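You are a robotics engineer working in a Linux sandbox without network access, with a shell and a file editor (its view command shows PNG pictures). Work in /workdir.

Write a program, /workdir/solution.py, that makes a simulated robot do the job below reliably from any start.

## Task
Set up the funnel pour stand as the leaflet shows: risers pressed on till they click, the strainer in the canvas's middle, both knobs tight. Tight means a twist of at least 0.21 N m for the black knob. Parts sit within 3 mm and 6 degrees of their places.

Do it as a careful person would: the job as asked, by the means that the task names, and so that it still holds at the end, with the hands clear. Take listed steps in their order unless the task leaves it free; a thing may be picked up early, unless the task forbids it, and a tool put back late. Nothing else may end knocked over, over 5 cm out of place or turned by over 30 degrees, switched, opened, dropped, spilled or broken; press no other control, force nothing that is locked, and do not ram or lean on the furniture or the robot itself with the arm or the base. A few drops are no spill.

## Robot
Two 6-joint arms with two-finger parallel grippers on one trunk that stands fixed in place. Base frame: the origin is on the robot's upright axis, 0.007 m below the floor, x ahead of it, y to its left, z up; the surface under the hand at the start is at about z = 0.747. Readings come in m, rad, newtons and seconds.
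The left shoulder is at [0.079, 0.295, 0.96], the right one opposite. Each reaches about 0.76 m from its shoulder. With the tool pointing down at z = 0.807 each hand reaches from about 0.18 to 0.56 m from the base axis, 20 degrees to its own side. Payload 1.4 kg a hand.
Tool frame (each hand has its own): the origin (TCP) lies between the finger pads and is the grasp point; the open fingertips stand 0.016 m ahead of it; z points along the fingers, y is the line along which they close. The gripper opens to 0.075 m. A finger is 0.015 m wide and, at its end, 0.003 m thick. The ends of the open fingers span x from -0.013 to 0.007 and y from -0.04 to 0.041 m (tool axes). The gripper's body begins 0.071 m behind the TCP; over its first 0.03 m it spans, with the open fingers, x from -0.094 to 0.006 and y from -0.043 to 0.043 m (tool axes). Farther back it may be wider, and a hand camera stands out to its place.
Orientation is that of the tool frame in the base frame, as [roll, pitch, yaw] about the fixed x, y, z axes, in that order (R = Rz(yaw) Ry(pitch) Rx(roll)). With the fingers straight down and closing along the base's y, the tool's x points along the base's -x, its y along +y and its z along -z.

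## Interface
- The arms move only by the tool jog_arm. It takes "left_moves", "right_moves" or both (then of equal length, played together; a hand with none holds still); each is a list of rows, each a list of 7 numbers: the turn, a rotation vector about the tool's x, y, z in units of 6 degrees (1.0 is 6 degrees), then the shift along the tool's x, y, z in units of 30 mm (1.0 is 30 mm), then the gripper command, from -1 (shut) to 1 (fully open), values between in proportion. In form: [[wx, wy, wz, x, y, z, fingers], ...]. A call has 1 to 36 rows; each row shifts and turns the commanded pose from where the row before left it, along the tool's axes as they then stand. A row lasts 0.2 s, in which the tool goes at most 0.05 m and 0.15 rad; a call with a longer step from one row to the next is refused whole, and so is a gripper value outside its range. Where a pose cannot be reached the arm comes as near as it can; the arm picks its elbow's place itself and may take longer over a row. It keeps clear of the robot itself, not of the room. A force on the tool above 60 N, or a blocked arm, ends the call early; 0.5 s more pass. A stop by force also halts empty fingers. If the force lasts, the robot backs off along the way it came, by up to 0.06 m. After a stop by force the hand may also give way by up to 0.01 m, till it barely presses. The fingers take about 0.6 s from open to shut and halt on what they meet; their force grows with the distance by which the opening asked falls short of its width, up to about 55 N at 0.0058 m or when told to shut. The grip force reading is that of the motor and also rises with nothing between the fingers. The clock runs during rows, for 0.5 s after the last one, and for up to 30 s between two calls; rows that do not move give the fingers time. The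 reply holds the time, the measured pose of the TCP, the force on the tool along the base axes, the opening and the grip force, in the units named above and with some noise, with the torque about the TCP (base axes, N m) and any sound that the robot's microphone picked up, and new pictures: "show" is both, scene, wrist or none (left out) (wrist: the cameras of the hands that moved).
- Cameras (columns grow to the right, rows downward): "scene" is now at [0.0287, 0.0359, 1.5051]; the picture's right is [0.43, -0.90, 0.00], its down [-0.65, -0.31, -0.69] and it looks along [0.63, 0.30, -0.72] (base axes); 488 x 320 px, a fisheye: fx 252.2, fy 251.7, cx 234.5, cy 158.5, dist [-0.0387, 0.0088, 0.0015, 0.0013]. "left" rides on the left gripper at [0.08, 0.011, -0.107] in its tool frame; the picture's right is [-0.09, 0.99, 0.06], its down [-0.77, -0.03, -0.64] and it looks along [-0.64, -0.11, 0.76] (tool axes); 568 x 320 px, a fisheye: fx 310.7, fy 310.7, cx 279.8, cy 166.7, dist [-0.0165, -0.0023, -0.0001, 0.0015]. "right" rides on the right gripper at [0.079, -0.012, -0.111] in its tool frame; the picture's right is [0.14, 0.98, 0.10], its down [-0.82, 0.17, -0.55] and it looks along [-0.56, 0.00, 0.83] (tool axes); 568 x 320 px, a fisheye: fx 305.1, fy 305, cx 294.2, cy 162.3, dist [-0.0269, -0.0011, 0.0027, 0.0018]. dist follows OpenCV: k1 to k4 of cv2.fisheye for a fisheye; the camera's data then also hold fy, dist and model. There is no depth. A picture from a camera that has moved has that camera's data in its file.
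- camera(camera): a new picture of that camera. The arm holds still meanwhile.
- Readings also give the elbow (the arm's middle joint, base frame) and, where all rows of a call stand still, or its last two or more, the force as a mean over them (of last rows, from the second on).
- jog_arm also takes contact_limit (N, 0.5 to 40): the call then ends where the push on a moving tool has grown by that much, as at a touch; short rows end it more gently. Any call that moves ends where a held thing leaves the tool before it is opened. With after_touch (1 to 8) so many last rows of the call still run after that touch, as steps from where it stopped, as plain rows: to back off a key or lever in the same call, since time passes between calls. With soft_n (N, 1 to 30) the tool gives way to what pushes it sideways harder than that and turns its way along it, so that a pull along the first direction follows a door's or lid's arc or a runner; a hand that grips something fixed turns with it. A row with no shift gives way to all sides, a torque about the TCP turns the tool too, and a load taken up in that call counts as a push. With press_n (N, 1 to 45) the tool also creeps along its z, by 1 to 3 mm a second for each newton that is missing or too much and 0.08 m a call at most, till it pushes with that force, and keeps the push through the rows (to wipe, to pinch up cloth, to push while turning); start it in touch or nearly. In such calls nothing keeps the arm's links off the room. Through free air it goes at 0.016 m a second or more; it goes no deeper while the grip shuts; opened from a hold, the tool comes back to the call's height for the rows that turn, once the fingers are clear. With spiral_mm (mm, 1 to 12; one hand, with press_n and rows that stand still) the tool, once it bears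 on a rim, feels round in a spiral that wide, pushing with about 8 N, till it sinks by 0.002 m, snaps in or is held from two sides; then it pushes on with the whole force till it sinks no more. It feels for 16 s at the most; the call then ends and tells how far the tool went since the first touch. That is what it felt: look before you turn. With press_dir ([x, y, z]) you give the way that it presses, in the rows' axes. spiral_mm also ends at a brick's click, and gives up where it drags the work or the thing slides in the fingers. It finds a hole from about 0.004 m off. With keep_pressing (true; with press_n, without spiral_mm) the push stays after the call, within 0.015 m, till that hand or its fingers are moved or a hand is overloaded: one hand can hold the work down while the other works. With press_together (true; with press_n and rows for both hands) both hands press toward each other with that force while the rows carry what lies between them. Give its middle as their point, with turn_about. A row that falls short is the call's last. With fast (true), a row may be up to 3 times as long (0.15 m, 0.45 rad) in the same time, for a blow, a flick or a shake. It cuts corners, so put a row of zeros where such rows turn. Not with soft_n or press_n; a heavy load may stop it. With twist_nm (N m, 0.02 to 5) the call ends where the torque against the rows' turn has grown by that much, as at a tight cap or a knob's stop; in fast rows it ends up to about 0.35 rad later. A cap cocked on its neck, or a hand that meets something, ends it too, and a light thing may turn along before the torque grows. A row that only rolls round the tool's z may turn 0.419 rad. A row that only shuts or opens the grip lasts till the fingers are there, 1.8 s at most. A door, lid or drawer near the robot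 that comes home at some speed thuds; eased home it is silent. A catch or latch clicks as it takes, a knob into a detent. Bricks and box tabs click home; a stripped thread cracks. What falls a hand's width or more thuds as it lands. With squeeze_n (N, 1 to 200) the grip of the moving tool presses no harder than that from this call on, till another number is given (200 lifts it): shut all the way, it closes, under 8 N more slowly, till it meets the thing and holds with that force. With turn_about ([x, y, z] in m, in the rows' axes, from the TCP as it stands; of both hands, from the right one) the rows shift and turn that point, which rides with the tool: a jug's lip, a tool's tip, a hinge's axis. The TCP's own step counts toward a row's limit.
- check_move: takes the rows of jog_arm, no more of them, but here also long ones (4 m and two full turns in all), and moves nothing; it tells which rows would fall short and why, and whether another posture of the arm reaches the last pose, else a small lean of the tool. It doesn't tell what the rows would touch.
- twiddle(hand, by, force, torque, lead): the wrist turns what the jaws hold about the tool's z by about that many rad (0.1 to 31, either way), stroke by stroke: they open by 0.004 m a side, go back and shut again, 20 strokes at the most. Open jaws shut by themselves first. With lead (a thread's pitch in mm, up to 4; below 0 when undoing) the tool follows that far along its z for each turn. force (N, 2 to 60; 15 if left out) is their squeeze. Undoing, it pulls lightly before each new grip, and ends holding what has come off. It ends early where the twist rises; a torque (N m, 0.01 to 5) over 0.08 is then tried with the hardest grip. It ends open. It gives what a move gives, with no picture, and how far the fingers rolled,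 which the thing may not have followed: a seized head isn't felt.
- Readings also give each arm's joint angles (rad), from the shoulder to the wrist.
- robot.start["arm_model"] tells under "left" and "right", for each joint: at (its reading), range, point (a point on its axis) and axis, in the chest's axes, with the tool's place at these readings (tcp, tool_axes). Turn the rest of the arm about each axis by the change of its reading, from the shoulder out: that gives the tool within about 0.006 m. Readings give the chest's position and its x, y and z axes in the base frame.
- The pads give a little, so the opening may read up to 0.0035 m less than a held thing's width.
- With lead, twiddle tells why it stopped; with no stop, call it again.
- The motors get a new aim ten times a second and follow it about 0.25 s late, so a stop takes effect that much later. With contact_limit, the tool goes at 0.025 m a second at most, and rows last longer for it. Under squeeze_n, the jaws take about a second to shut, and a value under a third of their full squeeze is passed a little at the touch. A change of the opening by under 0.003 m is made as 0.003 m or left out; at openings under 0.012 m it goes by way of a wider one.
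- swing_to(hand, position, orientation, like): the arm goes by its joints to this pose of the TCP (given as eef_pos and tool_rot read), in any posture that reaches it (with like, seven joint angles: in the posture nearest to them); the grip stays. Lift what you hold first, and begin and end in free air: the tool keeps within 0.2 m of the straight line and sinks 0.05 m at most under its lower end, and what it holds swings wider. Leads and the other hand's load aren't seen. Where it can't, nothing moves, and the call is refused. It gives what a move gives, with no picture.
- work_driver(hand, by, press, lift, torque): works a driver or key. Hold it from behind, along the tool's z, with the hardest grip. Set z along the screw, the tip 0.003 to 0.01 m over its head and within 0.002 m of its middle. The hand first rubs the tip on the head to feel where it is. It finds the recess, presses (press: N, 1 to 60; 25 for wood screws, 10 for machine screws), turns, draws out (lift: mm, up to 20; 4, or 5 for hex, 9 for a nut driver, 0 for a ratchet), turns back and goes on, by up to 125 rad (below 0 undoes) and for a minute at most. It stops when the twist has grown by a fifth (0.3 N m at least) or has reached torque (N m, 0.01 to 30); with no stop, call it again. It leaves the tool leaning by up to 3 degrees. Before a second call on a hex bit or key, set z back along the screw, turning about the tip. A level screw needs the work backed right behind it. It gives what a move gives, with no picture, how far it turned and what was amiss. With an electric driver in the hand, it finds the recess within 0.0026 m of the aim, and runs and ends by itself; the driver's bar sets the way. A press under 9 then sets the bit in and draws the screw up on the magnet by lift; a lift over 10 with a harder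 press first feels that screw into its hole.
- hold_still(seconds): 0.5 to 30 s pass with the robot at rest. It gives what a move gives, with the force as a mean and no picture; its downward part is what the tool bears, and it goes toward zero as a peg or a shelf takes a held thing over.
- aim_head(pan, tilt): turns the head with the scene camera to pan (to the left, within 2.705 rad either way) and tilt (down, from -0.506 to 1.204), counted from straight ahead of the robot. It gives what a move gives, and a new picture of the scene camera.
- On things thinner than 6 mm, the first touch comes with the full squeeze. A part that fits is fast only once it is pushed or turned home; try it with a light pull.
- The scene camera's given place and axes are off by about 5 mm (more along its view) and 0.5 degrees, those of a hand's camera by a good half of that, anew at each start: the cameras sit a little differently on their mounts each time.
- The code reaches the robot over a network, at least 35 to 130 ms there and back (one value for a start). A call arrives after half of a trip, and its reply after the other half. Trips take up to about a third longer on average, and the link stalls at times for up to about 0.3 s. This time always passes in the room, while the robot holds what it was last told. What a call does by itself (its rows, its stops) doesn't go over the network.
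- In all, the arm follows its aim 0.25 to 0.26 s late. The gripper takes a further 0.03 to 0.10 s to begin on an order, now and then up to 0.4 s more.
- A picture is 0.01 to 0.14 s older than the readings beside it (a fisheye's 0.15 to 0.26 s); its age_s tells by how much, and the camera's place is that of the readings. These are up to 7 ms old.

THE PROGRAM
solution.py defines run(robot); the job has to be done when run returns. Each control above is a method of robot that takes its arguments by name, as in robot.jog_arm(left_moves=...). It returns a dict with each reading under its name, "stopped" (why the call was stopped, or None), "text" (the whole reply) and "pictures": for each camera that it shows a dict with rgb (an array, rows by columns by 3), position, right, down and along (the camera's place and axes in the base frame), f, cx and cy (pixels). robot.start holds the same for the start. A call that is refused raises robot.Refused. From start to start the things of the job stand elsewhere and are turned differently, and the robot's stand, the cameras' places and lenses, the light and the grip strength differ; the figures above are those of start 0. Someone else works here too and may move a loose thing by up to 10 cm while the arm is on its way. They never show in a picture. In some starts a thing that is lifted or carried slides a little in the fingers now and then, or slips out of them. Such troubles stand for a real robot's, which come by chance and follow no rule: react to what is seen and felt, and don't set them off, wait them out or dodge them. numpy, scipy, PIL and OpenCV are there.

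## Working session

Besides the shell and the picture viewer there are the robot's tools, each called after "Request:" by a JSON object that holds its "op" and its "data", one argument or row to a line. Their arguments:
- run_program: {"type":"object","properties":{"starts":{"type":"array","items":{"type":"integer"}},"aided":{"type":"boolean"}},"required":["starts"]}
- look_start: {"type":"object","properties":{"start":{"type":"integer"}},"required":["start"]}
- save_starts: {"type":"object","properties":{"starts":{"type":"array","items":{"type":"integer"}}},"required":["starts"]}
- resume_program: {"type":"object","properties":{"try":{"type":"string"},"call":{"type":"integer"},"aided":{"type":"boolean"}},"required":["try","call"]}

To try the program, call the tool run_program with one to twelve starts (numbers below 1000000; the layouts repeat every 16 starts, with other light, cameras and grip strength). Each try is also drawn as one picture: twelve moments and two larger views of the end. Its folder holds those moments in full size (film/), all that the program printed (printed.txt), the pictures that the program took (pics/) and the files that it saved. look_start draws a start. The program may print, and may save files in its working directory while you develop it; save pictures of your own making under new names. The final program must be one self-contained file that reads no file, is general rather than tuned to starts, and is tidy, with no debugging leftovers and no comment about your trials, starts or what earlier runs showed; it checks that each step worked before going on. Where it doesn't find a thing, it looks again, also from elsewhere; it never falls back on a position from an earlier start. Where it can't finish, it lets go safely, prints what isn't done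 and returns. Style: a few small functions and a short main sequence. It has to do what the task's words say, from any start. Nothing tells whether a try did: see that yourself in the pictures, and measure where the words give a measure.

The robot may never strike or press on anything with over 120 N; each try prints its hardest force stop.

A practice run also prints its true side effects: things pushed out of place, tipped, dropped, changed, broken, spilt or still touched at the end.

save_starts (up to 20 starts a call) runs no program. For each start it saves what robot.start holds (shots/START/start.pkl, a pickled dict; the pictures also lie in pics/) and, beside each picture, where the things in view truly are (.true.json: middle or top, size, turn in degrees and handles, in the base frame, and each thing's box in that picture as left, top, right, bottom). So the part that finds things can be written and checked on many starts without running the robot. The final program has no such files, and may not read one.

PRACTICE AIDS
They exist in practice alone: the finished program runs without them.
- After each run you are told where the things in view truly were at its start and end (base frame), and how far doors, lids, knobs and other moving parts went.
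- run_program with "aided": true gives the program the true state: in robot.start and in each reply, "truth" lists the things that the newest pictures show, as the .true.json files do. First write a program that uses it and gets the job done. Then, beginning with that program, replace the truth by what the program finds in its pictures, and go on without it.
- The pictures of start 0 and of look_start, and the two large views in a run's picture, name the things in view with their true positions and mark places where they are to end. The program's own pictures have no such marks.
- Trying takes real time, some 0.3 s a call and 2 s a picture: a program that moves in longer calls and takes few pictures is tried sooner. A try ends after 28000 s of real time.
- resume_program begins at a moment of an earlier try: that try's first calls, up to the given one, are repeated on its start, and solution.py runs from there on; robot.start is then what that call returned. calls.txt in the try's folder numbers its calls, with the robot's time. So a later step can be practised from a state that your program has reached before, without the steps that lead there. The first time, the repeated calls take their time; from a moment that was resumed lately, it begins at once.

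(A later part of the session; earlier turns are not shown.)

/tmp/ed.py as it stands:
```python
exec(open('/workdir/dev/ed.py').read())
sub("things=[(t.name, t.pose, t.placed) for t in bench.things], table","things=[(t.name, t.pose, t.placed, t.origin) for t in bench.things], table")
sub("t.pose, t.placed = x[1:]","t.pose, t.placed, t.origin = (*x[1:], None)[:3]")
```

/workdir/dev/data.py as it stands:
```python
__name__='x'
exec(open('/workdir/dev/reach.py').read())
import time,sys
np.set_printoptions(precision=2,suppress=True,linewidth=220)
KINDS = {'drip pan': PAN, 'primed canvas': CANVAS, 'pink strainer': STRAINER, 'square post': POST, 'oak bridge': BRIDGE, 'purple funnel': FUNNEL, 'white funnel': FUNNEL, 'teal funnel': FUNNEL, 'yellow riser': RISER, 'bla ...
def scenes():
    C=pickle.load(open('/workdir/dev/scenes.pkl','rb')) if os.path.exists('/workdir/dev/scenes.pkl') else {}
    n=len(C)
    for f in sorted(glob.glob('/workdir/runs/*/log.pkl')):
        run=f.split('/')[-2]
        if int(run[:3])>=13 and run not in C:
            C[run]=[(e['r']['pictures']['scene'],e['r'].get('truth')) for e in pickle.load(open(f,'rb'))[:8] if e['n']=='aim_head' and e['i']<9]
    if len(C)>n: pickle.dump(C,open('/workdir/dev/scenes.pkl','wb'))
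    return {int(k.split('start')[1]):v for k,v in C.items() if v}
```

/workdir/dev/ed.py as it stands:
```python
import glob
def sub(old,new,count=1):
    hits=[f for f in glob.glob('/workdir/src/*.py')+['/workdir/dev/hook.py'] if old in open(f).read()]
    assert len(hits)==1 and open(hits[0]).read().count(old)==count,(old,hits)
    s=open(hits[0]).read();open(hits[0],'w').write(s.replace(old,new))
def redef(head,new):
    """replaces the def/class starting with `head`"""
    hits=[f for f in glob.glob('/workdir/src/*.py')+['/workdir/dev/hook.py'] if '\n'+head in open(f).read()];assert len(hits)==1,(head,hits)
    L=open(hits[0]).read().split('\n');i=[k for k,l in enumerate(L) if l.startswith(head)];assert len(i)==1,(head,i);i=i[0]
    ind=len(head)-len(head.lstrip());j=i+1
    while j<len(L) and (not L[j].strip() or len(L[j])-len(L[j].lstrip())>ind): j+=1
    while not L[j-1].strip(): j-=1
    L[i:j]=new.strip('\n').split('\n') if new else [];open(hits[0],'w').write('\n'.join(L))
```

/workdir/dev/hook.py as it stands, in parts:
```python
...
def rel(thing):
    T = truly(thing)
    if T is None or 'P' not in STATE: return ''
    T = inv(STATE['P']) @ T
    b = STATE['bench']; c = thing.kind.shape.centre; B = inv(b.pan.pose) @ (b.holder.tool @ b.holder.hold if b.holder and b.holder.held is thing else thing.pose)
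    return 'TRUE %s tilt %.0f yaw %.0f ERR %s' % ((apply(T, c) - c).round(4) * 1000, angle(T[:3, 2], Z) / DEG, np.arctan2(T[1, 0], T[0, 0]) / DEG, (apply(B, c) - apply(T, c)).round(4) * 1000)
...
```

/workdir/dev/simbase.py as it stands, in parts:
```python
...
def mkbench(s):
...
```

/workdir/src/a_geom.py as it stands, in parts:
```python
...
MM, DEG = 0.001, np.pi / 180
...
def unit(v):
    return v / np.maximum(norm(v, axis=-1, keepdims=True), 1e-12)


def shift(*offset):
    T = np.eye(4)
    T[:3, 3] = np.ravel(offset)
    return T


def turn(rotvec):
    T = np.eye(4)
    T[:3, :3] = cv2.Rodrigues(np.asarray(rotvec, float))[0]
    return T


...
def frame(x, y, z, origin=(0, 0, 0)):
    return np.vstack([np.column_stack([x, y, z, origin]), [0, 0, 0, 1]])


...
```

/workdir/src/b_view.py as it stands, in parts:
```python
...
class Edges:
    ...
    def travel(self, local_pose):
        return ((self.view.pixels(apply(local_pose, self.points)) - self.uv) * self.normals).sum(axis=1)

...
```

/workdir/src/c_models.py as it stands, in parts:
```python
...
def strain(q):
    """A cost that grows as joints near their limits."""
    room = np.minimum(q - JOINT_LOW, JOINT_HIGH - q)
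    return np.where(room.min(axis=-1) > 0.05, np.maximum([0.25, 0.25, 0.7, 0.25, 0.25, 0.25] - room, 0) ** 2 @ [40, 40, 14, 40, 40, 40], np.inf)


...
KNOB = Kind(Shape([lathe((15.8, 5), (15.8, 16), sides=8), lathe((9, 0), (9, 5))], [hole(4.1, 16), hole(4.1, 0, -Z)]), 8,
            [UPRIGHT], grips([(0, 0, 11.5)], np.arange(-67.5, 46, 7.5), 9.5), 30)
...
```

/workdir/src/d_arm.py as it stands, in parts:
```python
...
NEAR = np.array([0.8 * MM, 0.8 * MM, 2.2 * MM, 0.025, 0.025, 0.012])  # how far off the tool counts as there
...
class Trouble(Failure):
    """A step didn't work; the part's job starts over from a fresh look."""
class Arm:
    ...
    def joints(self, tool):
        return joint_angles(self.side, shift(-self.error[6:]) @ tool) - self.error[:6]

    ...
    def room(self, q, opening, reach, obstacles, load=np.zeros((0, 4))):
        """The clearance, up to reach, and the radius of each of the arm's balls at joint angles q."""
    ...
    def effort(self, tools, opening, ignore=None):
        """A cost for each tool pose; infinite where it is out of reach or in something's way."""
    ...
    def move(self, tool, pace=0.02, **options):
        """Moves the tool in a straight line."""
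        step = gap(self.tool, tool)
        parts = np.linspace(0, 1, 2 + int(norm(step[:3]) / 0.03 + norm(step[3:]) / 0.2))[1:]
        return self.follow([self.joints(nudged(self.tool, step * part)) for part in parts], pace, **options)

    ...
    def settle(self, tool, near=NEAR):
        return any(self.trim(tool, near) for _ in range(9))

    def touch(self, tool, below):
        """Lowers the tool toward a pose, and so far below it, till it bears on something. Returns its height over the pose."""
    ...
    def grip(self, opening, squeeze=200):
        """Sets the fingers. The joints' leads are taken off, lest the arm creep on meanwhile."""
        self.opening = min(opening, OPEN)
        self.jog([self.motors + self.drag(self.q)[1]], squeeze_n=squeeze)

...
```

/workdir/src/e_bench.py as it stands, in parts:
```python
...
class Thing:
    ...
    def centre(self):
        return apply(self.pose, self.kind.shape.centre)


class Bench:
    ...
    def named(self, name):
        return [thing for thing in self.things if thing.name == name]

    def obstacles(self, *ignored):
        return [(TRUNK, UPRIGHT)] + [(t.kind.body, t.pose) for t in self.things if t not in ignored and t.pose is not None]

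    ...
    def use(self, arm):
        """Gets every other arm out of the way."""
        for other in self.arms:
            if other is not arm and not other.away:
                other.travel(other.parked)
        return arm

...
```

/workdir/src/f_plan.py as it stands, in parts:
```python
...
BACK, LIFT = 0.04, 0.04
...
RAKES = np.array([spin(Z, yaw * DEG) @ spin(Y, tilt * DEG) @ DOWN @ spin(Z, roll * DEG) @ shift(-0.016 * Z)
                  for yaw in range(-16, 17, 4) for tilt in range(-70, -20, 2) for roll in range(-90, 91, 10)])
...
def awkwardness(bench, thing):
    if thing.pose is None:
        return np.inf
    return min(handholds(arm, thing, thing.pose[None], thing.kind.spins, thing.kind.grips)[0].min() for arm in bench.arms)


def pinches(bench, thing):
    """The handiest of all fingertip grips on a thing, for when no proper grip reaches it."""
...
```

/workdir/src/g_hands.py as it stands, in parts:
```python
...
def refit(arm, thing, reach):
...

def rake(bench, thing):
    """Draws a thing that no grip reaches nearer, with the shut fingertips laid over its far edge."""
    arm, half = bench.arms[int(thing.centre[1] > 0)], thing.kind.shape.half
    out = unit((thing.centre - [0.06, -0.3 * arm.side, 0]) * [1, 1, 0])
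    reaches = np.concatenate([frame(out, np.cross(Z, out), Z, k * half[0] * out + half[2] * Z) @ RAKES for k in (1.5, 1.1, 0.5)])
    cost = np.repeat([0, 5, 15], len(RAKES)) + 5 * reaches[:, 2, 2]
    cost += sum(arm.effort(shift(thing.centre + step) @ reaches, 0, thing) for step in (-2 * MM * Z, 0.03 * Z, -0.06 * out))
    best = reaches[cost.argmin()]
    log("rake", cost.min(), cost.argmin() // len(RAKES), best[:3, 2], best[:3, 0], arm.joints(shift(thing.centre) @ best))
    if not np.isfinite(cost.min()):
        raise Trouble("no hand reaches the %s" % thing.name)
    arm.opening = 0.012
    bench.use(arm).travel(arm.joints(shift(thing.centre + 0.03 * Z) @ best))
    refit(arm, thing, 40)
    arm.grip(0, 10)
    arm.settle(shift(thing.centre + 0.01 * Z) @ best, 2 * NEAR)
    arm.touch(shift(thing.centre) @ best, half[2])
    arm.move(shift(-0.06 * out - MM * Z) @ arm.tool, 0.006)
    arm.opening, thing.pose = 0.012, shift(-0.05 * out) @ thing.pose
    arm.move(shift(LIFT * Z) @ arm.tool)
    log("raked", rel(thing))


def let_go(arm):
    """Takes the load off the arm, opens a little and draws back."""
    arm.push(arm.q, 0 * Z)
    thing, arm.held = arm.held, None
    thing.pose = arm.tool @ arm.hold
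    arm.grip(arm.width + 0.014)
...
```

```bash
cd /workdir && cat > /tmp/t.py <<'EOF'
exec(open('/workdir/dev/simbase.py').read())
for s in (7,10):
    b=mkbench(s);thing=max(b.named('knob'),key=lambda t:t.centre[0]);arm=b.arms[0];half=KNOB.shape.half
    for t in b.named('riser'):t.pose=None
    out = unit((thing.centre - [0.06, -0.3 * arm.side, 0]) * [1, 1, 0])
    P=[(y,t,r) for y in range(-16, 17, 4) for t in range(-70, -20, 2) for r in range(-90, 91, 10)]
    for k in (1.5,1.1,.5,0):
        T=shift(thing.centre-2*MM*Z)@frame(out, np.cross(Z, out), Z, k * half[0] * out + half[2] * Z) @ RAKES
        q=arm.joints(T);ok=np.flatnonzero(np.isfinite(strain(q)))
        R=[arm.room(arm.joints(shift(d)@T[ok]),np.zeros(len(ok)),.03,b.obstacles(thing))[0] for d in (0*Z,-.02*out,-.04*out,-.06*out)]
        o=f'{s} {k} {len(ok)}'
        for n in (1,3,4):
            m=np.min(R[:n],axis=0);j=m.min(1).argmax();o+=f' | {m[j].min()*1000:.1f} ball {m[j].argmin()} {P[ok[j]]}'
        print(o)
EOF
python3 /tmp/t.py
```

```text
7 1.5 943 | 12.4 ball 24 (8, -52, -90) | 3.2 ball 16 (-8, -58, -90) | -5.5 ball 8 (-12, -64, -80)
7 1.1 1182 | 12.6 ball 24 (12, -48, -90) | 2.8 ball 8 (-8, -58, -80) | -8.3 ball 8 (-8, -58, -70)
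7 0.5 1468 | 12.6 ball 24 (0, -48, -90) | 1.4 ball 16 (-16, -60, -80) | -5.8 ball 16 (16, -54, -40)
7 0 1693 | 12.7 ball 24 (0, -46, -90) | 0.7 ball 8 (-16, -56, -80) | -4.4 ball 16 (4, -44, -90)
10 1.5 875 | 8.8 ball 57 (-16, -56, 80) | 5.0 ball 23 (16, -52, -90) | 5.0 ball 8 (8, -52, -90)
10 1.1 1104 | 9.6 ball 23 (-8, -56, -90) | 9.6 ball 23 (-8, -56, -90) | 7.0 ball 8 (-8, -56, -90)
10 0.5 1403 | 12.7 ball 24 (12, -46, -90) | 12.6 ball 24 (4, -48, -90) | 4.7 ball 8 (-12, -58, -80)
10 0 1616 | 12.7 ball 24 (12, -44, -90) | 12.5 ball 24 (-8, -50, -90) | 2.8 ball 16 (-4, -52, -60)
```

```bash
cd /workdir && cat > /tmp/e.py <<'EOF'
exec(open('/workdir/dev/ed.py').read())
redef('def rake(','''
def rake(bench, thing):
    """Draws a thing that no grip reaches nearer, with the shut fingertips laid over its far edge."""
    def drawn(tools):
        tips = tools @ shift(0.016 * Z)
        tips[..., :3, :3] = turn(0.15 * np.cross(Z, out))[:3, :3] @ tips[..., :3, :3]
        return shift(-0.045 * out) @ tips @ shift(-0.016 * Z)

    arm, half = bench.arms[int(thing.centre[1] > 0)], thing.kind.shape.half
    out = unit((thing.centre - [0.06, -0.3 * arm.side, 0]) * [1, 1, 0])
    reaches = np.concatenate([frame(out, np.cross(Z, out), Z, k * half[0] * out + 0.8 * half[2] * Z) @ RAKES for k in (1.5, 1.1, 0.5)])
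    tools = shift(thing.centre) @ reaches
    cost = np.repeat([0, 5, 15], len(RAKES)) + 5 * tools[:, 2, 2] + sum(arm.effort(T, 0, thing) for T in (tools, shift(0.03 * Z) @ tools, drawn(tools)))
    best = reaches[cost.argmin()]
    log("rake", cost.min(), cost.argmin() // len(RAKES), best[:3, 2], best[:3, 0], arm.joints(shift(thing.centre) @ best))
    if not np.isfinite(cost.min()):
        raise Trouble("no hand reaches the %s" % thing.name)
    arm.opening = 0.03
    bench.use(arm).travel(arm.joints(shift(thing.centre + 0.03 * Z) @ best))
    refit(arm, thing, 40)
    arm.grip(0, 10)
    arm.settle(shift(thing.centre + 0.012 * Z) @ best, 2 * NEAR)
    arm.touch(shift(thing.centre) @ best, half[2])
    arm.move(drawn(arm.tool), 0.006)
    arm.move(shift(LIFT * Z) @ arm.tool)
    thing.pose = shift(-0.035 * out) @ thing.pose
    log("raked", rel(thing))
''')
EOF
python3 /tmp/e.py; cat > /tmp/t.py <<'EOF'
exec(open('/workdir/dev/simbase.py').read())
def log(*a): print(*a)
for s in (7,10):
    b=mkbench(s);th=max(b.named('knob'),key=lambda t:t.centre[0])
    for t in b.named('riser'):t.pose=None
    for k in range(3):
        try: rake(b,th)
        except (AttributeError,Trouble): pass
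        th.pose=shift(-.03*X)@th.pose;print(awkwardness(b,th),len(pinches(b,th)))
EOF
python3 /tmp/t.py
```

```text
rake 7.605426609204915 0 [ 0.84 -0.22 -0.5 ] [-0.33 -0.93 -0.15] [-0.09  1.55  0.57 -0.02  1.71 -1.31]Traceback (most recent call last):
  File "/tmp/t.py", line 7, in <module>
    try: rake(b,th)
         ~~~~^^^^^^
  File "/workdir/src/g_hands.py", line 72, in rake
    bench.use(arm).travel(arm.joints(shift(thing.centre + 0.03 * Z) @ best))
    ~~~~~~~~~^^^^^
  File "/workdir/src/e_bench.py", line 70, in use
    other.travel(other.parked)
    ~~~~~~~~~~~~^^^^^^^^^^^^^^
  File "/workdir/src/d_arm.py", line 165, in travel
    if cost < least: ROOM[0] = (up, down, room.min(), room.argmin(), len(room))
                     ^^^^
NameError: name 'ROOM' is not defined. Did you mean: 'DROOP'?
```

```bash
cd /workdir && wc -l src/* dev/*.py && cat src/a_geom.py src/b_view.py
```

```text
   183 src/a_geom.py
   227 src/b_view.py
   158 src/c_models.py
   238 src/d_arm.py
   239 src/e_bench.py
    97 src/f_plan.py
   214 src/g_hands.py
   183 src/h_steps.py
    83 src/i_main.py
    15 dev/S.py
    10 dev/a5.py
     7 dev/a6.py
    11 dev/armdata2.py
    32 dev/armfit.py
    23 dev/armfit2.py
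    29 dev/armfit3.py
    98 dev/base0.py
    31 dev/bl.py
    20 dev/caldata.py
    27 dev/calfit.py
     8 dev/check.py
    13 dev/clear.py
    15 dev/crops.py
    14 dev/data.py
    14 dev/det.py
    16 dev/dl.py
    14 dev/e1.py
    22 dev/e10.py
    24 dev/e11.py
    15 dev/e12.py
    29 dev/e13.py
     7 dev/e14.py
    18 dev/e15.py
     4 dev/e16.py
    12 dev/e17.py
    22 dev/e18.py
    18 dev/e19.py
    20 dev/e2.py
    42 dev/e3.py
    18 dev/e4.py
    16 dev/e5.py
    23 dev/e6.py
    27 dev/e7.py
    15 dev/e8.py
    13 dev/e9.py
    13 dev/ed.py
    12 dev/er.py
    48 dev/fitfinger.py
    24 dev/fitpan.py
    24 dev/fitpan2.py
    30 dev/fitparts.py
     1 dev/full.py
    70 dev/hook.py
    25 dev/hyst.py
    11 dev/l3.py
     2 dev/late.py
    18 dev/leads.py
    16 dev/mont.py
    10 dev/moved.py
     9 dev/plotsteps.py
     9 dev/rd.py
    28 dev/reach.py
    16 dev/selfc.py
    24 dev/selfc2.py
    11 dev/show.py
    17 dev/sim.py
     1 dev/sim1.py
    22 dev/simbase.py
    22 dev/stud.py
     6 dev/tail.py
    16 dev/tight.py
     9 dev/top.py
    11 dev/tp.py
    69 dev/vz.py
    22 dev/why.py
  2960 total
import itertools
from contextlib import suppress

import cv2
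import numpy as np
from scipy.ndimage import maximum_filter
from scipy.optimize import least_squares
from scipy.spatial import ConvexHull
from scipy.spatial.transform import Rotation

cv2.setNumThreads(1)
MM, DEG = 0.001, np.pi / 180
X, Y, Z = np.eye(3)
norm, inv = np.linalg.norm, np.linalg.inv


# ---------------------------------------------------------------- poses

def unit(v):
    return v / np.maximum(norm(v, axis=-1, keepdims=True), 1e-12)


def shift(*offset):
    T = np.eye(4)
    T[:3, 3] = np.ravel(offset)
    return T


def turn(rotvec):
    T = np.eye(4)
    T[:3, :3] = cv2.Rodrigues(np.asarray(rotvec, float))[0]
    return T


def spin(axis, angles):
    """Turns about one axis, for one angle or an array of them."""
    K = np.zeros((4, 4))
    K[:3, :3] = np.cross(np.eye(3), axis)
    angles = np.asarray(angles)[..., None, None]
    return np.eye(4) + np.sin(angles) * K + (1 - np.cos(angles)) * (K @ K)


def rotvec(T):
    R = T[:3, :3]
    if np.trace(R) > 2.9999:
        return np.array([R[2, 1] - R[1, 2], R[0, 2] - R[2, 0], R[1, 0] - R[0, 1]]) / 2
    return cv2.Rodrigues(np.ascontiguousarray(R))[0].ravel()


def frame(x, y, z, origin=(0, 0, 0)):
    return np.vstack([np.column_stack([x, y, z, origin]), [0, 0, 0, 1]])


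def apply(T, points):
    return points @ np.swapaxes(T[..., :3, :3], -1, -2) + (T[:3, 3] if T.ndim == 2 else T[..., None, :3, 3])


def nudged(T, step):
    """T shifted by step[:3] and turned about its own origin by step[3:], both in the outer axes."""
    out = turn(step[3:]) @ T
    out[:3, 3] = T[:3, 3] + step[:3]
    return out


def gap(A, B):
    """The step that nudges A onto B."""
    return np.concatenate([B[:3, 3] - A[:3, 3], rotvec(B[:3, :3] @ A[:3, :3].T)])


def nearest(poses, T):
    return poses[norm(poses - T, axis=(1, 2)).argmin()]


def heading(T):
    """The turn about the vertical that a nearly upright pose has."""
    return spin(Z, np.arctan2(T[1, 0], T[0, 0]))


def angle(a, b):
    return np.arccos(np.clip(unit(a) @ unit(b), -1, 1))


# ---------------------------------------------------------------- shapes (given in mm)

def box(x, y, z):
    """Corners of a box; each argument is a (low, high) pair or a half width."""
    spans = [(-s, s) if np.isscalar(s) else s for s in (x, y, z)]
    return np.array(list(itertools.product(*spans)), float)


def ring(radius, z, x=0.0, y=0.0, sides=24):
    a = (np.arange(sides) + 0.5) * 2 * np.pi / sides
    return np.column_stack([x + radius * np.cos(a), y + radius * np.sin(a), np.full(sides, z)])


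def hole(radius, z, facing=Z, **where):
    rim = ring(radius, z, **where)
    return np.vstack([rim, rim[:1]]), facing


def lathe(*profile, **where):
    return np.vstack([ring(radius, z, **where) for radius, z in profile])


class Shape:
    """A union of convex pieces. Marks are lines (points, outward normal) on it, which count `bold` times; open shells hide nothing."""

    def __init__(self, pieces, marks=(), shells=(), step=4.0, bold=1):
        self.pieces, self.marks, self.planes, edges = pieces, marks, [], []
        for points in [*pieces, *shells]:
            hull = ConvexHull(points)
            self.planes.append(np.unique(hull.equations.round(4), axis=0) * [1, 1, 1, MM])
            normals = hull.equations[:, :3]
            for face, (corners, others) in enumerate(zip(hull.simplices, hull.neighbors)):
                for k, other in enumerate(others):
                    if other > face and normals[face] @ normals[other] < 0.99999:
                        a, b = points[np.delete(corners, k)]
                        edges.append((a, b, normals[face], normals[other], normals[face] @ normals[other] < 0.6))
        del self.planes[len(pieces):]
        for line, normal in marks:
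            edges += [(a, b, normal, normal, True) for a, b in zip(line, line[1:])]
        rows = []
        for a, b, first, second, sharp in edges:
            n = int(np.ceil(norm(b - a) / step - 0.01))
            rows += [[*(a + (b - a) * (i + 0.5) / n) * MM, *(b - a) / n * MM, *first, *second, sharp] for i in range(n)]
        self.points, self.tangents, self.first, self.second, sharp = np.hsplit(np.array(rows), [3, 6, 9, 12])
        self.sharp = sharp[:, 0] > 0
        self.tangents[(self.first == self.second).all(axis=1)] *= bold
        self.corners = np.vstack([*pieces, *shells, *(line for line, _ in marks)]) * MM
        self.centre = (self.corners.max(axis=0) + self.corners.min(axis=0)) / 2
        self.half = np.ptp(self.corners, axis=0) / 2
        self.radius = norm(self.corners - self.centre, axis=1).max()

    def distance(self, points):
        """Roughly how far each point lies outside."""
        return np.min([(points @ p[:, :3].T + p[:, 3]).max(axis=1) for p in self.planes], axis=0)

    def bottom(self, pose):
        return apply(pose, self.corners)[:, 2].min()

    def hides(self, points, eye, grow=-0.3 * MM):
        out = np.zeros(len(points), bool)
        near = norm(np.cross(unit(points - eye), self.centre - eye), axis=1) < self.radius + 2 * MM
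        for p in self.planes if near.any() else ():
            rate = (eye - points[near]) @ p[:, :3].T + 1e-12
            t = (grow - points[near] @ p[:, :3].T - p[:, 3]) / rate
            out[near] |= np.where(rate < 0, t, 0).max(axis=1, initial=0) < np.where(rate > 0, t, 1).min(axis=1, initial=1)
        return out

    def facing(self, eye):
        first, second = (((eye - self.points) * n).sum(axis=1) > 0 for n in (self.first, self.second))
        return np.flatnonzero((first != second) | (self.sharp & first))

    def outline(self, eye):
        """Indices of the edge samples that show from a place."""
        index = self.facing(eye)
        return index[~self.hides(self.points[index], eye)]


def hidden(obstacles, points, eye):
    """Which points the obstacles (shape, pose) hide from a place."""
    out = np.zeros(len(points), bool)
    for shape, pose in obstacles:
        back = inv(pose)
        out[~out] = shape.hides(apply(back, points[~out]), apply(back, eye), 1.0 * MM)
    return out


def distance(obstacles, points, reach):
    """How far points lie from the nearest obstacle, up to reach."""
    room = np.full(points.shape[:-1], reach)
    x, y, z = np.ascontiguousarray(np.moveaxis(points, -1, 0))
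    for shape, pose in obstacles:
        centre, half = apply(pose, shape.centre), abs(pose[:3, :3]) @ shape.half
        near = (abs(x - centre[0]) - half[0] < room) & (abs(y - centre[1]) - half[1] < room) & (z - centre[2] - half[2] < room)
        room[near] = np.minimum(room[near], shape.distance(apply(inv(pose), points[near])))
    return room


def joined(parts):
    """One shape made of several (shape, pose)."""
    pieces = [apply(pose, piece * MM) / MM for shape, pose in parts for piece in shape.pieces]
    return Shape(pieces, [(apply(pose, line * MM) / MM, pose[:3, :3] @ normal) for shape, pose in parts for line, normal in shape.marks])
# ---------------------------------------------------------------- pictures

RESTING = [0.01, 0.01, 0.004, 0.012, 0.012, 0.2]  # how far a thing on the table may differ from a guess
OPPONENT = np.array([[0.33, 0.33, 0.33], [1.0, -1.0, 0.0], [0.4, 0.4, -0.8]], np.float32)


def gradients(rgb):
    smooth, level = cv2.GaussianBlur(rgb, (0, 0), 0.8), cv2.GaussianBlur(rgb, (0, 0), 5) + 20
    return [cv2.transform(cv2.Sobel(smooth, -1, a, 1 - a, scale=0.125) / level, OPPONENT) for a in (1, 0)]


def edginess(gx, gy, nx, ny):
    """From 0 to 1: how clearly the gradients show an edge across a normal."""
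    across, along = (np.sqrt(np.einsum("ijk,ijk->ij", g, g)) for g in (gx * nx + gy * ny, gx * ny - gy * nx))
    strength = np.maximum(across - 0.7 * along, 0)
    return strength / (strength + 0.03)


def tint(rgb):
    """Redness, yellowness and brightness, as logarithms."""
    r, g, b = np.moveaxis(np.log(rgb + 12), -1, 0)
    return np.stack([r - g, (r + g) / 2 - b, np.max([r, g, b], axis=0)], axis=-1)


class View:
    """One picture, with its lens, the camera's pose and the things (shape, pose) that may block it."""

    def __init__(self, picture):
        self.rgb = np.ascontiguousarray(picture["rgb"][..., :3], np.float32)
        self.size = np.array(self.rgb.shape[1::-1])
        self.focal = np.array([picture["f"], picture.get("fy", picture["f"])])
        self.centre = np.array([picture["cx"], picture["cy"]])
        self.lens = np.r_[np.asarray(picture["dist"])[::-1], 1.0]
        self.pose = frame(picture["right"], picture["down"], picture["along"], picture["position"])
        self.blockers, self.others = [], []
        self.gradients = gradients(self.rgb)

    def pixels(self, local):
        r = np.maximum(np.hypot(local[..., 0], local[..., 1]), 1e-9)
        theta = np.minimum(np.arctan2(r, local[..., 2]), 1.5)
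        return local[..., :2] * (theta * np.polyval(self.lens, theta ** 2) / r)[..., None] * self.focal + self.centre

    def project(self, points):
        return self.pixels(apply(inv(self.pose), points))

    def rays(self, pixels):
        flat = (np.asarray(pixels, float) - self.centre) / self.focal
        theta = bent = norm(flat, axis=-1, keepdims=True)
        for _ in range(5):
            theta = bent / np.polyval(self.lens, theta ** 2)
        return np.concatenate([unit(flat) * np.sin(theta), np.cos(theta)], axis=-1) @ self.pose[:3, :3].T

    def on_level(self, pixels, z):
        rays = self.rays(pixels)
        return self.pose[:3, 3] + rays * (z - self.pose[2, 3]) / np.minimum(rays[..., 2:], -1e-3)

    def sample(self, image, pixels):
        grid = np.asarray(pixels, np.float32)
        out = cv2.remap(image, grid.reshape(len(grid), -1, 2), None, cv2.INTER_LINEAR, borderMode=cv2.BORDER_REPLICATE)
        return out.reshape(grid.shape[:-1] + image.shape[2:])

    def shows(self, points):
        uv = self.project(points)
        clear = ((uv > 3) & (uv < self.size - 4)).all(axis=1) & (norm((uv - self.centre) / self.focal, axis=1) < 0.98)
        clear[clear] = ~hidden(self.blockers + self.others, points[clear], self.pose[:3, 3])
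        return clear

    def outline(self, shape, pose):
        """The shape's visible edge samples: own points, pixels, normals in the picture and lengths."""
        index = shape.outline(apply(inv(pose), self.pose[:3, 3]))
        index = index[self.shows(apply(pose, shape.points[index]))]
        points, half = shape.points[index], shape.tangents[index] / 2
        a, uv, b = self.project(apply(pose, np.array([points - half, points, points + half])))
        return points, uv, unit(b - a) @ [[0, 1], [-1, 0]], np.minimum(norm(b - a, axis=1), 6)

    def edginess(self, pixels, normals):
        """Edginess across each sample's normal, at pixels given as samples by places."""
        return edginess(*(self.sample(g, pixels) for g in self.gradients), *normals.T.astype(np.float32)[..., None, None])


class Edges:
    """The edges that a picture offers near a shape's outline, and how a pose agrees with them."""

    def __init__(self, view, shape, pose, reach):
        self.view = view
        self.points, self.uv, self.normals, self.length = view.outline(shape, pose)
        steps = np.arange(-reach - 1, reach + 2)
        e = np.zeros((0, len(steps)))
        if len(self.uv):
            e = view.edginess(self.uv[:, None] + self.normals[:, None] * steps[:, None], self.normals)
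        before, here, after = e[:, :-2], e[:, 1:-1], e[:, 2:]
        self.strength = np.where((here >= before) & (here > after), np.maximum(here - 0.12, 0), 0)
        self.offsets = steps[1:-1] + np.clip((after - before) / (4 * here - 2 * before - 2 * after + 1e-6), -0.5, 0.5)

    def travel(self, local_pose):
        return ((self.view.pixels(apply(local_pose, self.points)) - self.uv) * self.normals).sum(axis=1)

    def match(self, travel, width):
        """For each sample: how far off its likeliest edge lies (pixels), and that edge's weight."""
        miss = self.offsets - travel[:, None]
        weight = self.strength * np.exp(-0.5 * (miss / width) ** 2)
        rows, best = np.arange(len(miss)), weight.argmax(axis=1)
        return miss[rows, best], weight[rows, best]


def fit(views, shape, pose, slack, prior=None, widths=(5, 2.5, 1.3)):
    """Fits a shape's edges to pictures. slack is the prior pose's uncertainty: three shifts and three turns, or six such steps.

    Returns the pose, a score from 0 to 1 and the information matrix that the pictures gave."""
    prior = pose if prior is None else prior
    stiffness = inv(slack.T @ slack if np.ndim(slack) == 2 else np.diag(np.square(slack)))
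    for width in widths:
        found = [Edges(view, shape, pose, int(2 * width + 2)) for view in views]
        for _ in range(4):
            info, pull, score, total = np.zeros((6, 6)), np.zeros(6), 0.0, 10.0
            trials = [pose] + [nudged(pose, 1e-5 * e) for e in np.eye(6)]
            for edges in found:
                back = inv(edges.view.pose)
                travel = np.array([edges.travel(back @ T) for T in trials])
                slope = (travel[1:] - travel[0]) / 1e-5
                miss, weight = edges.match(travel[0], width)
                weighted = slope * weight * edges.length / (6 * width ** 2)
                info, pull = info + weighted @ slope.T, pull + weighted @ miss
                score, total = score + weight @ edges.length, total + edges.length.sum()
            pose = nudged(pose, np.linalg.solve(info + stiffness, pull + stiffness @ gap(pose, prior)))
    return pose, score / total, info


def slide(view, shape, pose, reach, count=1):
    """The best shifts of the shape's outline over the picture, as turns about the camera."""
    _, uv, normals, length = view.outline(shape, pose)
    if len(uv) < 8:
        return [np.eye(4)]
    keep = slice(None, None, 1 + len(uv) // 200)
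    uv, normals, length = uv[keep], normals[keep], length[keep]
    eye, rays = view.pose[:3, 3], view.rays(uv)
    middle = unit(rays.mean(axis=0))
    first = unit(np.cross(middle, view.pose[:3, 0]))
    axes = np.array([first, np.cross(middle, first)]) / view.focal[0]
    flow = np.stack([view.project(eye + rays + np.cross(axis, rays)) - uv for axis in axes], axis=1)
    steps = np.arange(-(reach // 2), reach // 2 + 1) * 2.0
    grid = np.stack(np.meshgrid(steps, steps), axis=-1).reshape(-1, 2)
    score = (length @ view.edginess(uv[:, None] + grid @ flow, normals)).reshape(len(steps), -1).astype(np.float32)
    peaks = np.where(score >= cv2.dilate(score, np.ones((5, 5))), score, 0).ravel()
    return [shift(eye) @ turn(grid[i] @ axes) @ shift(-eye) for i in np.argsort(-peaks)[:count]]


def likeness(view, points, colour, table):
    """From 0 to 1: how much the picture at these points has a colour (low and high tints) and not the table's."""
    seen = tint(view.sample(view.rgb, view.project(points)))
    relative = seen - table[2] * Z
    alike = np.exp(-0.5 * (((relative - relative.clip(*colour)) / [0.08, 0.1, 0.15]) ** 2).sum(axis=-1))
    if colour is not WOOD:
        alike *= 1 - np.exp(-0.5 * (((seen - table) / [0.08, 0.1, 0.4]) ** 2).sum(axis=-1))
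    return np.where(view.shows(points.reshape(-1, 3)).reshape(alike.shape), alike, 0.1).astype(np.float32)


def sweep(view, thing, poses, span, table):
    """Slides the thing's outline at each pose over a top view of the table. Returns the best matches as (score, pose)."""
    shape, eye = thing.kind.shape, view.pose[:3, 3]
    middle = np.r_[poses[0][:2, 3], apply(poses[0], shape.points)[:, 2].mean()]
    cell = max(0.8 * norm(middle - eye) / view.focal[0], min(shape.radius / 22, 0.004))
    (nx, ny), rim = (np.array(span) / cell).astype(int), int(1.8 * shape.radius / cell)
    plane = middle + np.moveaxis(np.mgrid[-nx - rim:nx + rim + 1, -ny - rim:ny + rim + 1, 0:1][..., 0], 0, -1) * cell
    shown = view.shows(plane.reshape(-1, 3)).reshape(plane.shape[:2])
    gy, gx = gradients(view.sample(cv2.GaussianBlur(view.rgb, (0, 0), 0.4 * cell * view.focal[0] / norm(middle - eye)), view.project(plane)))
    edges = [np.where(shown, edginess(gx, gy, *np.float32([np.sin(a), -np.cos(a)])), 0.2) for a in np.arange(12) * np.pi / 12]
    alike, scores = likeness(view, plane, thing.colour, table), []
    for pose in poses:
        index = shape.outline(apply(inv(pose), eye))
        ends = apply(pose, shape.points[index] + np.multiply.outer([-0.5, 0.5], shape.tangents[index])) - eye
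        a, b = (ends * (middle[2] - eye[2]) / ends[..., 2:] + eye - middle)[..., :2] / cell
        length = np.cumsum(norm(b - a, axis=1))
        even = np.searchsorted(length, np.linspace(0, length[-1], 64))
        places, ways = ((a + b)[even] / 2).clip(-rim, rim), np.round(np.arctan2(*(b - a)[even].T[::-1]) * 12 / np.pi).astype(int) % 12
        inside = 0.55 * places[::4] + 0.45 * places.mean(axis=0)
        outline = sum(edges[k][i:i + 2 * nx + 1, j:j + 2 * ny + 1] for k, (i, j) in zip(ways, places.round().astype(int) + rim))
        colour = sum(alike[i:i + 2 * nx + 1, j:j + 2 * ny + 1] for i, j in inside.round().astype(int) + rim)
        scores.append(outline * np.sqrt(colour))
    scores = np.array(scores)
    peaks = np.argwhere(scores >= np.maximum(maximum_filter(scores, 7, mode="wrap"), 0.7 * scores.max()))
    peaks = peaks[np.argsort(-scores[tuple(peaks.T)])[:5]]
    return [(scores[k, i, j], shift((i - nx) * cell, (j - ny) * cell, 0) @ poses[k]) for k, i, j in peaks]


def search(view, thing, centre, span):
    """The likeliest resting pose of a thing within span (x, y) of a point on the table, and its score."""
    kind, best = thing.kind, (0.0, None)
    around = centre + np.mgrid[-1:1:15j, -1:1:15j, 0:1].reshape(3, -1).T * (np.r_[span, 0] + kind.shape.radius)
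    around = around[view.shows(around)]
    if len(around) < 10:
        return best
    table = np.median(tint(view.sample(view.rgb, view.project(around))), axis=0)
    matches = []
    for rest in kind.rests:
        yaws = np.arange(0, 360 // kind.sides if abs(rest[2, 2]) > 0.99 else 360, 7.5 if kind.shape.radius < 0.1 else 3) * DEG
        odds = 1.0 if rest is kind.rests[0] else 0.88
        matches += [(odds * score, odds, pose) for score, pose in sweep(view, thing, shift(centre) @ spin(Z, yaws) @ rest, span, table)]
    for _, odds, start in sorted(matches, key=lambda match: -match[0])[:7]:
        if kind.shape.half[2] * norm(start[:2, 3] - centre[:2]) > 2 * MM * (view.pose[2, 3] - centre[2]):  # a tall thing looks different there
            start = sweep(view, thing, start[None], (0.02, 0.02), table)[0][1]
        pose, score, _ = fit([view], kind.shape, start, RESTING, widths=(3, 2, 1.3))
        inside = apply(pose, 0.55 * kind.shape.points + 0.45 * kind.shape.points.mean(axis=0))
        best = max(best, (odds * score * np.sqrt(likeness(view, inside, thing.colour, table).mean()), pose), key=lambda found: found[0])
    return best


def stud_first(view, thing, pose):
    """Turns a post's pose end for end where the picture shows its stud at the other end."""
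    def evidence(pose):
        stud = apply(pose, np.outer([0.133, 0.136, 0.139], Z))
        sight, before = unit(view.pose[:3, 3] - stud[1]), 0 if thing.pose is None else 0.04 * thing.pose[:3, 2] @ pose[:3, 2]
        if not (view.shows(stud).all() and -0.55 < sight @ pose[:3, 2] < 0.7):
            return before
        across = np.outer([-0.008, 0, 0.008], unit(np.cross(sight, pose[:3, 2])))
        left, middle, right = tint(view.sample(view.rgb, view.project(stud + across[:, None]))).mean(axis=1) * [2, 1.5, 1]
        return before + min(norm(middle - left), norm(middle - right)) - 0.22

    return max(pose, pose @ shift(POST_LENGTH * MM * Z) @ spin(X, np.pi), key=evidence) if thing.kind is POST else pose


def track(view, shape, pose, slack, reach, spread=(0, 0, 0, 0, 0, 0)):
    """Fits a shape that lies within reach pixels of a pose, or of poses spread around it. Returns pose and score."""
    starts = [nudged(pose, np.array(step)) for step in itertools.product(*({-s, 0, s} for s in spread))]
    fits = [fit([view], shape, move @ start, slack, start)[:2]
            for start in starts for move in [np.eye(4), *slide(view, shape, start, reach, 2)]]
    return max(fits, key=lambda found: found[1])
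```

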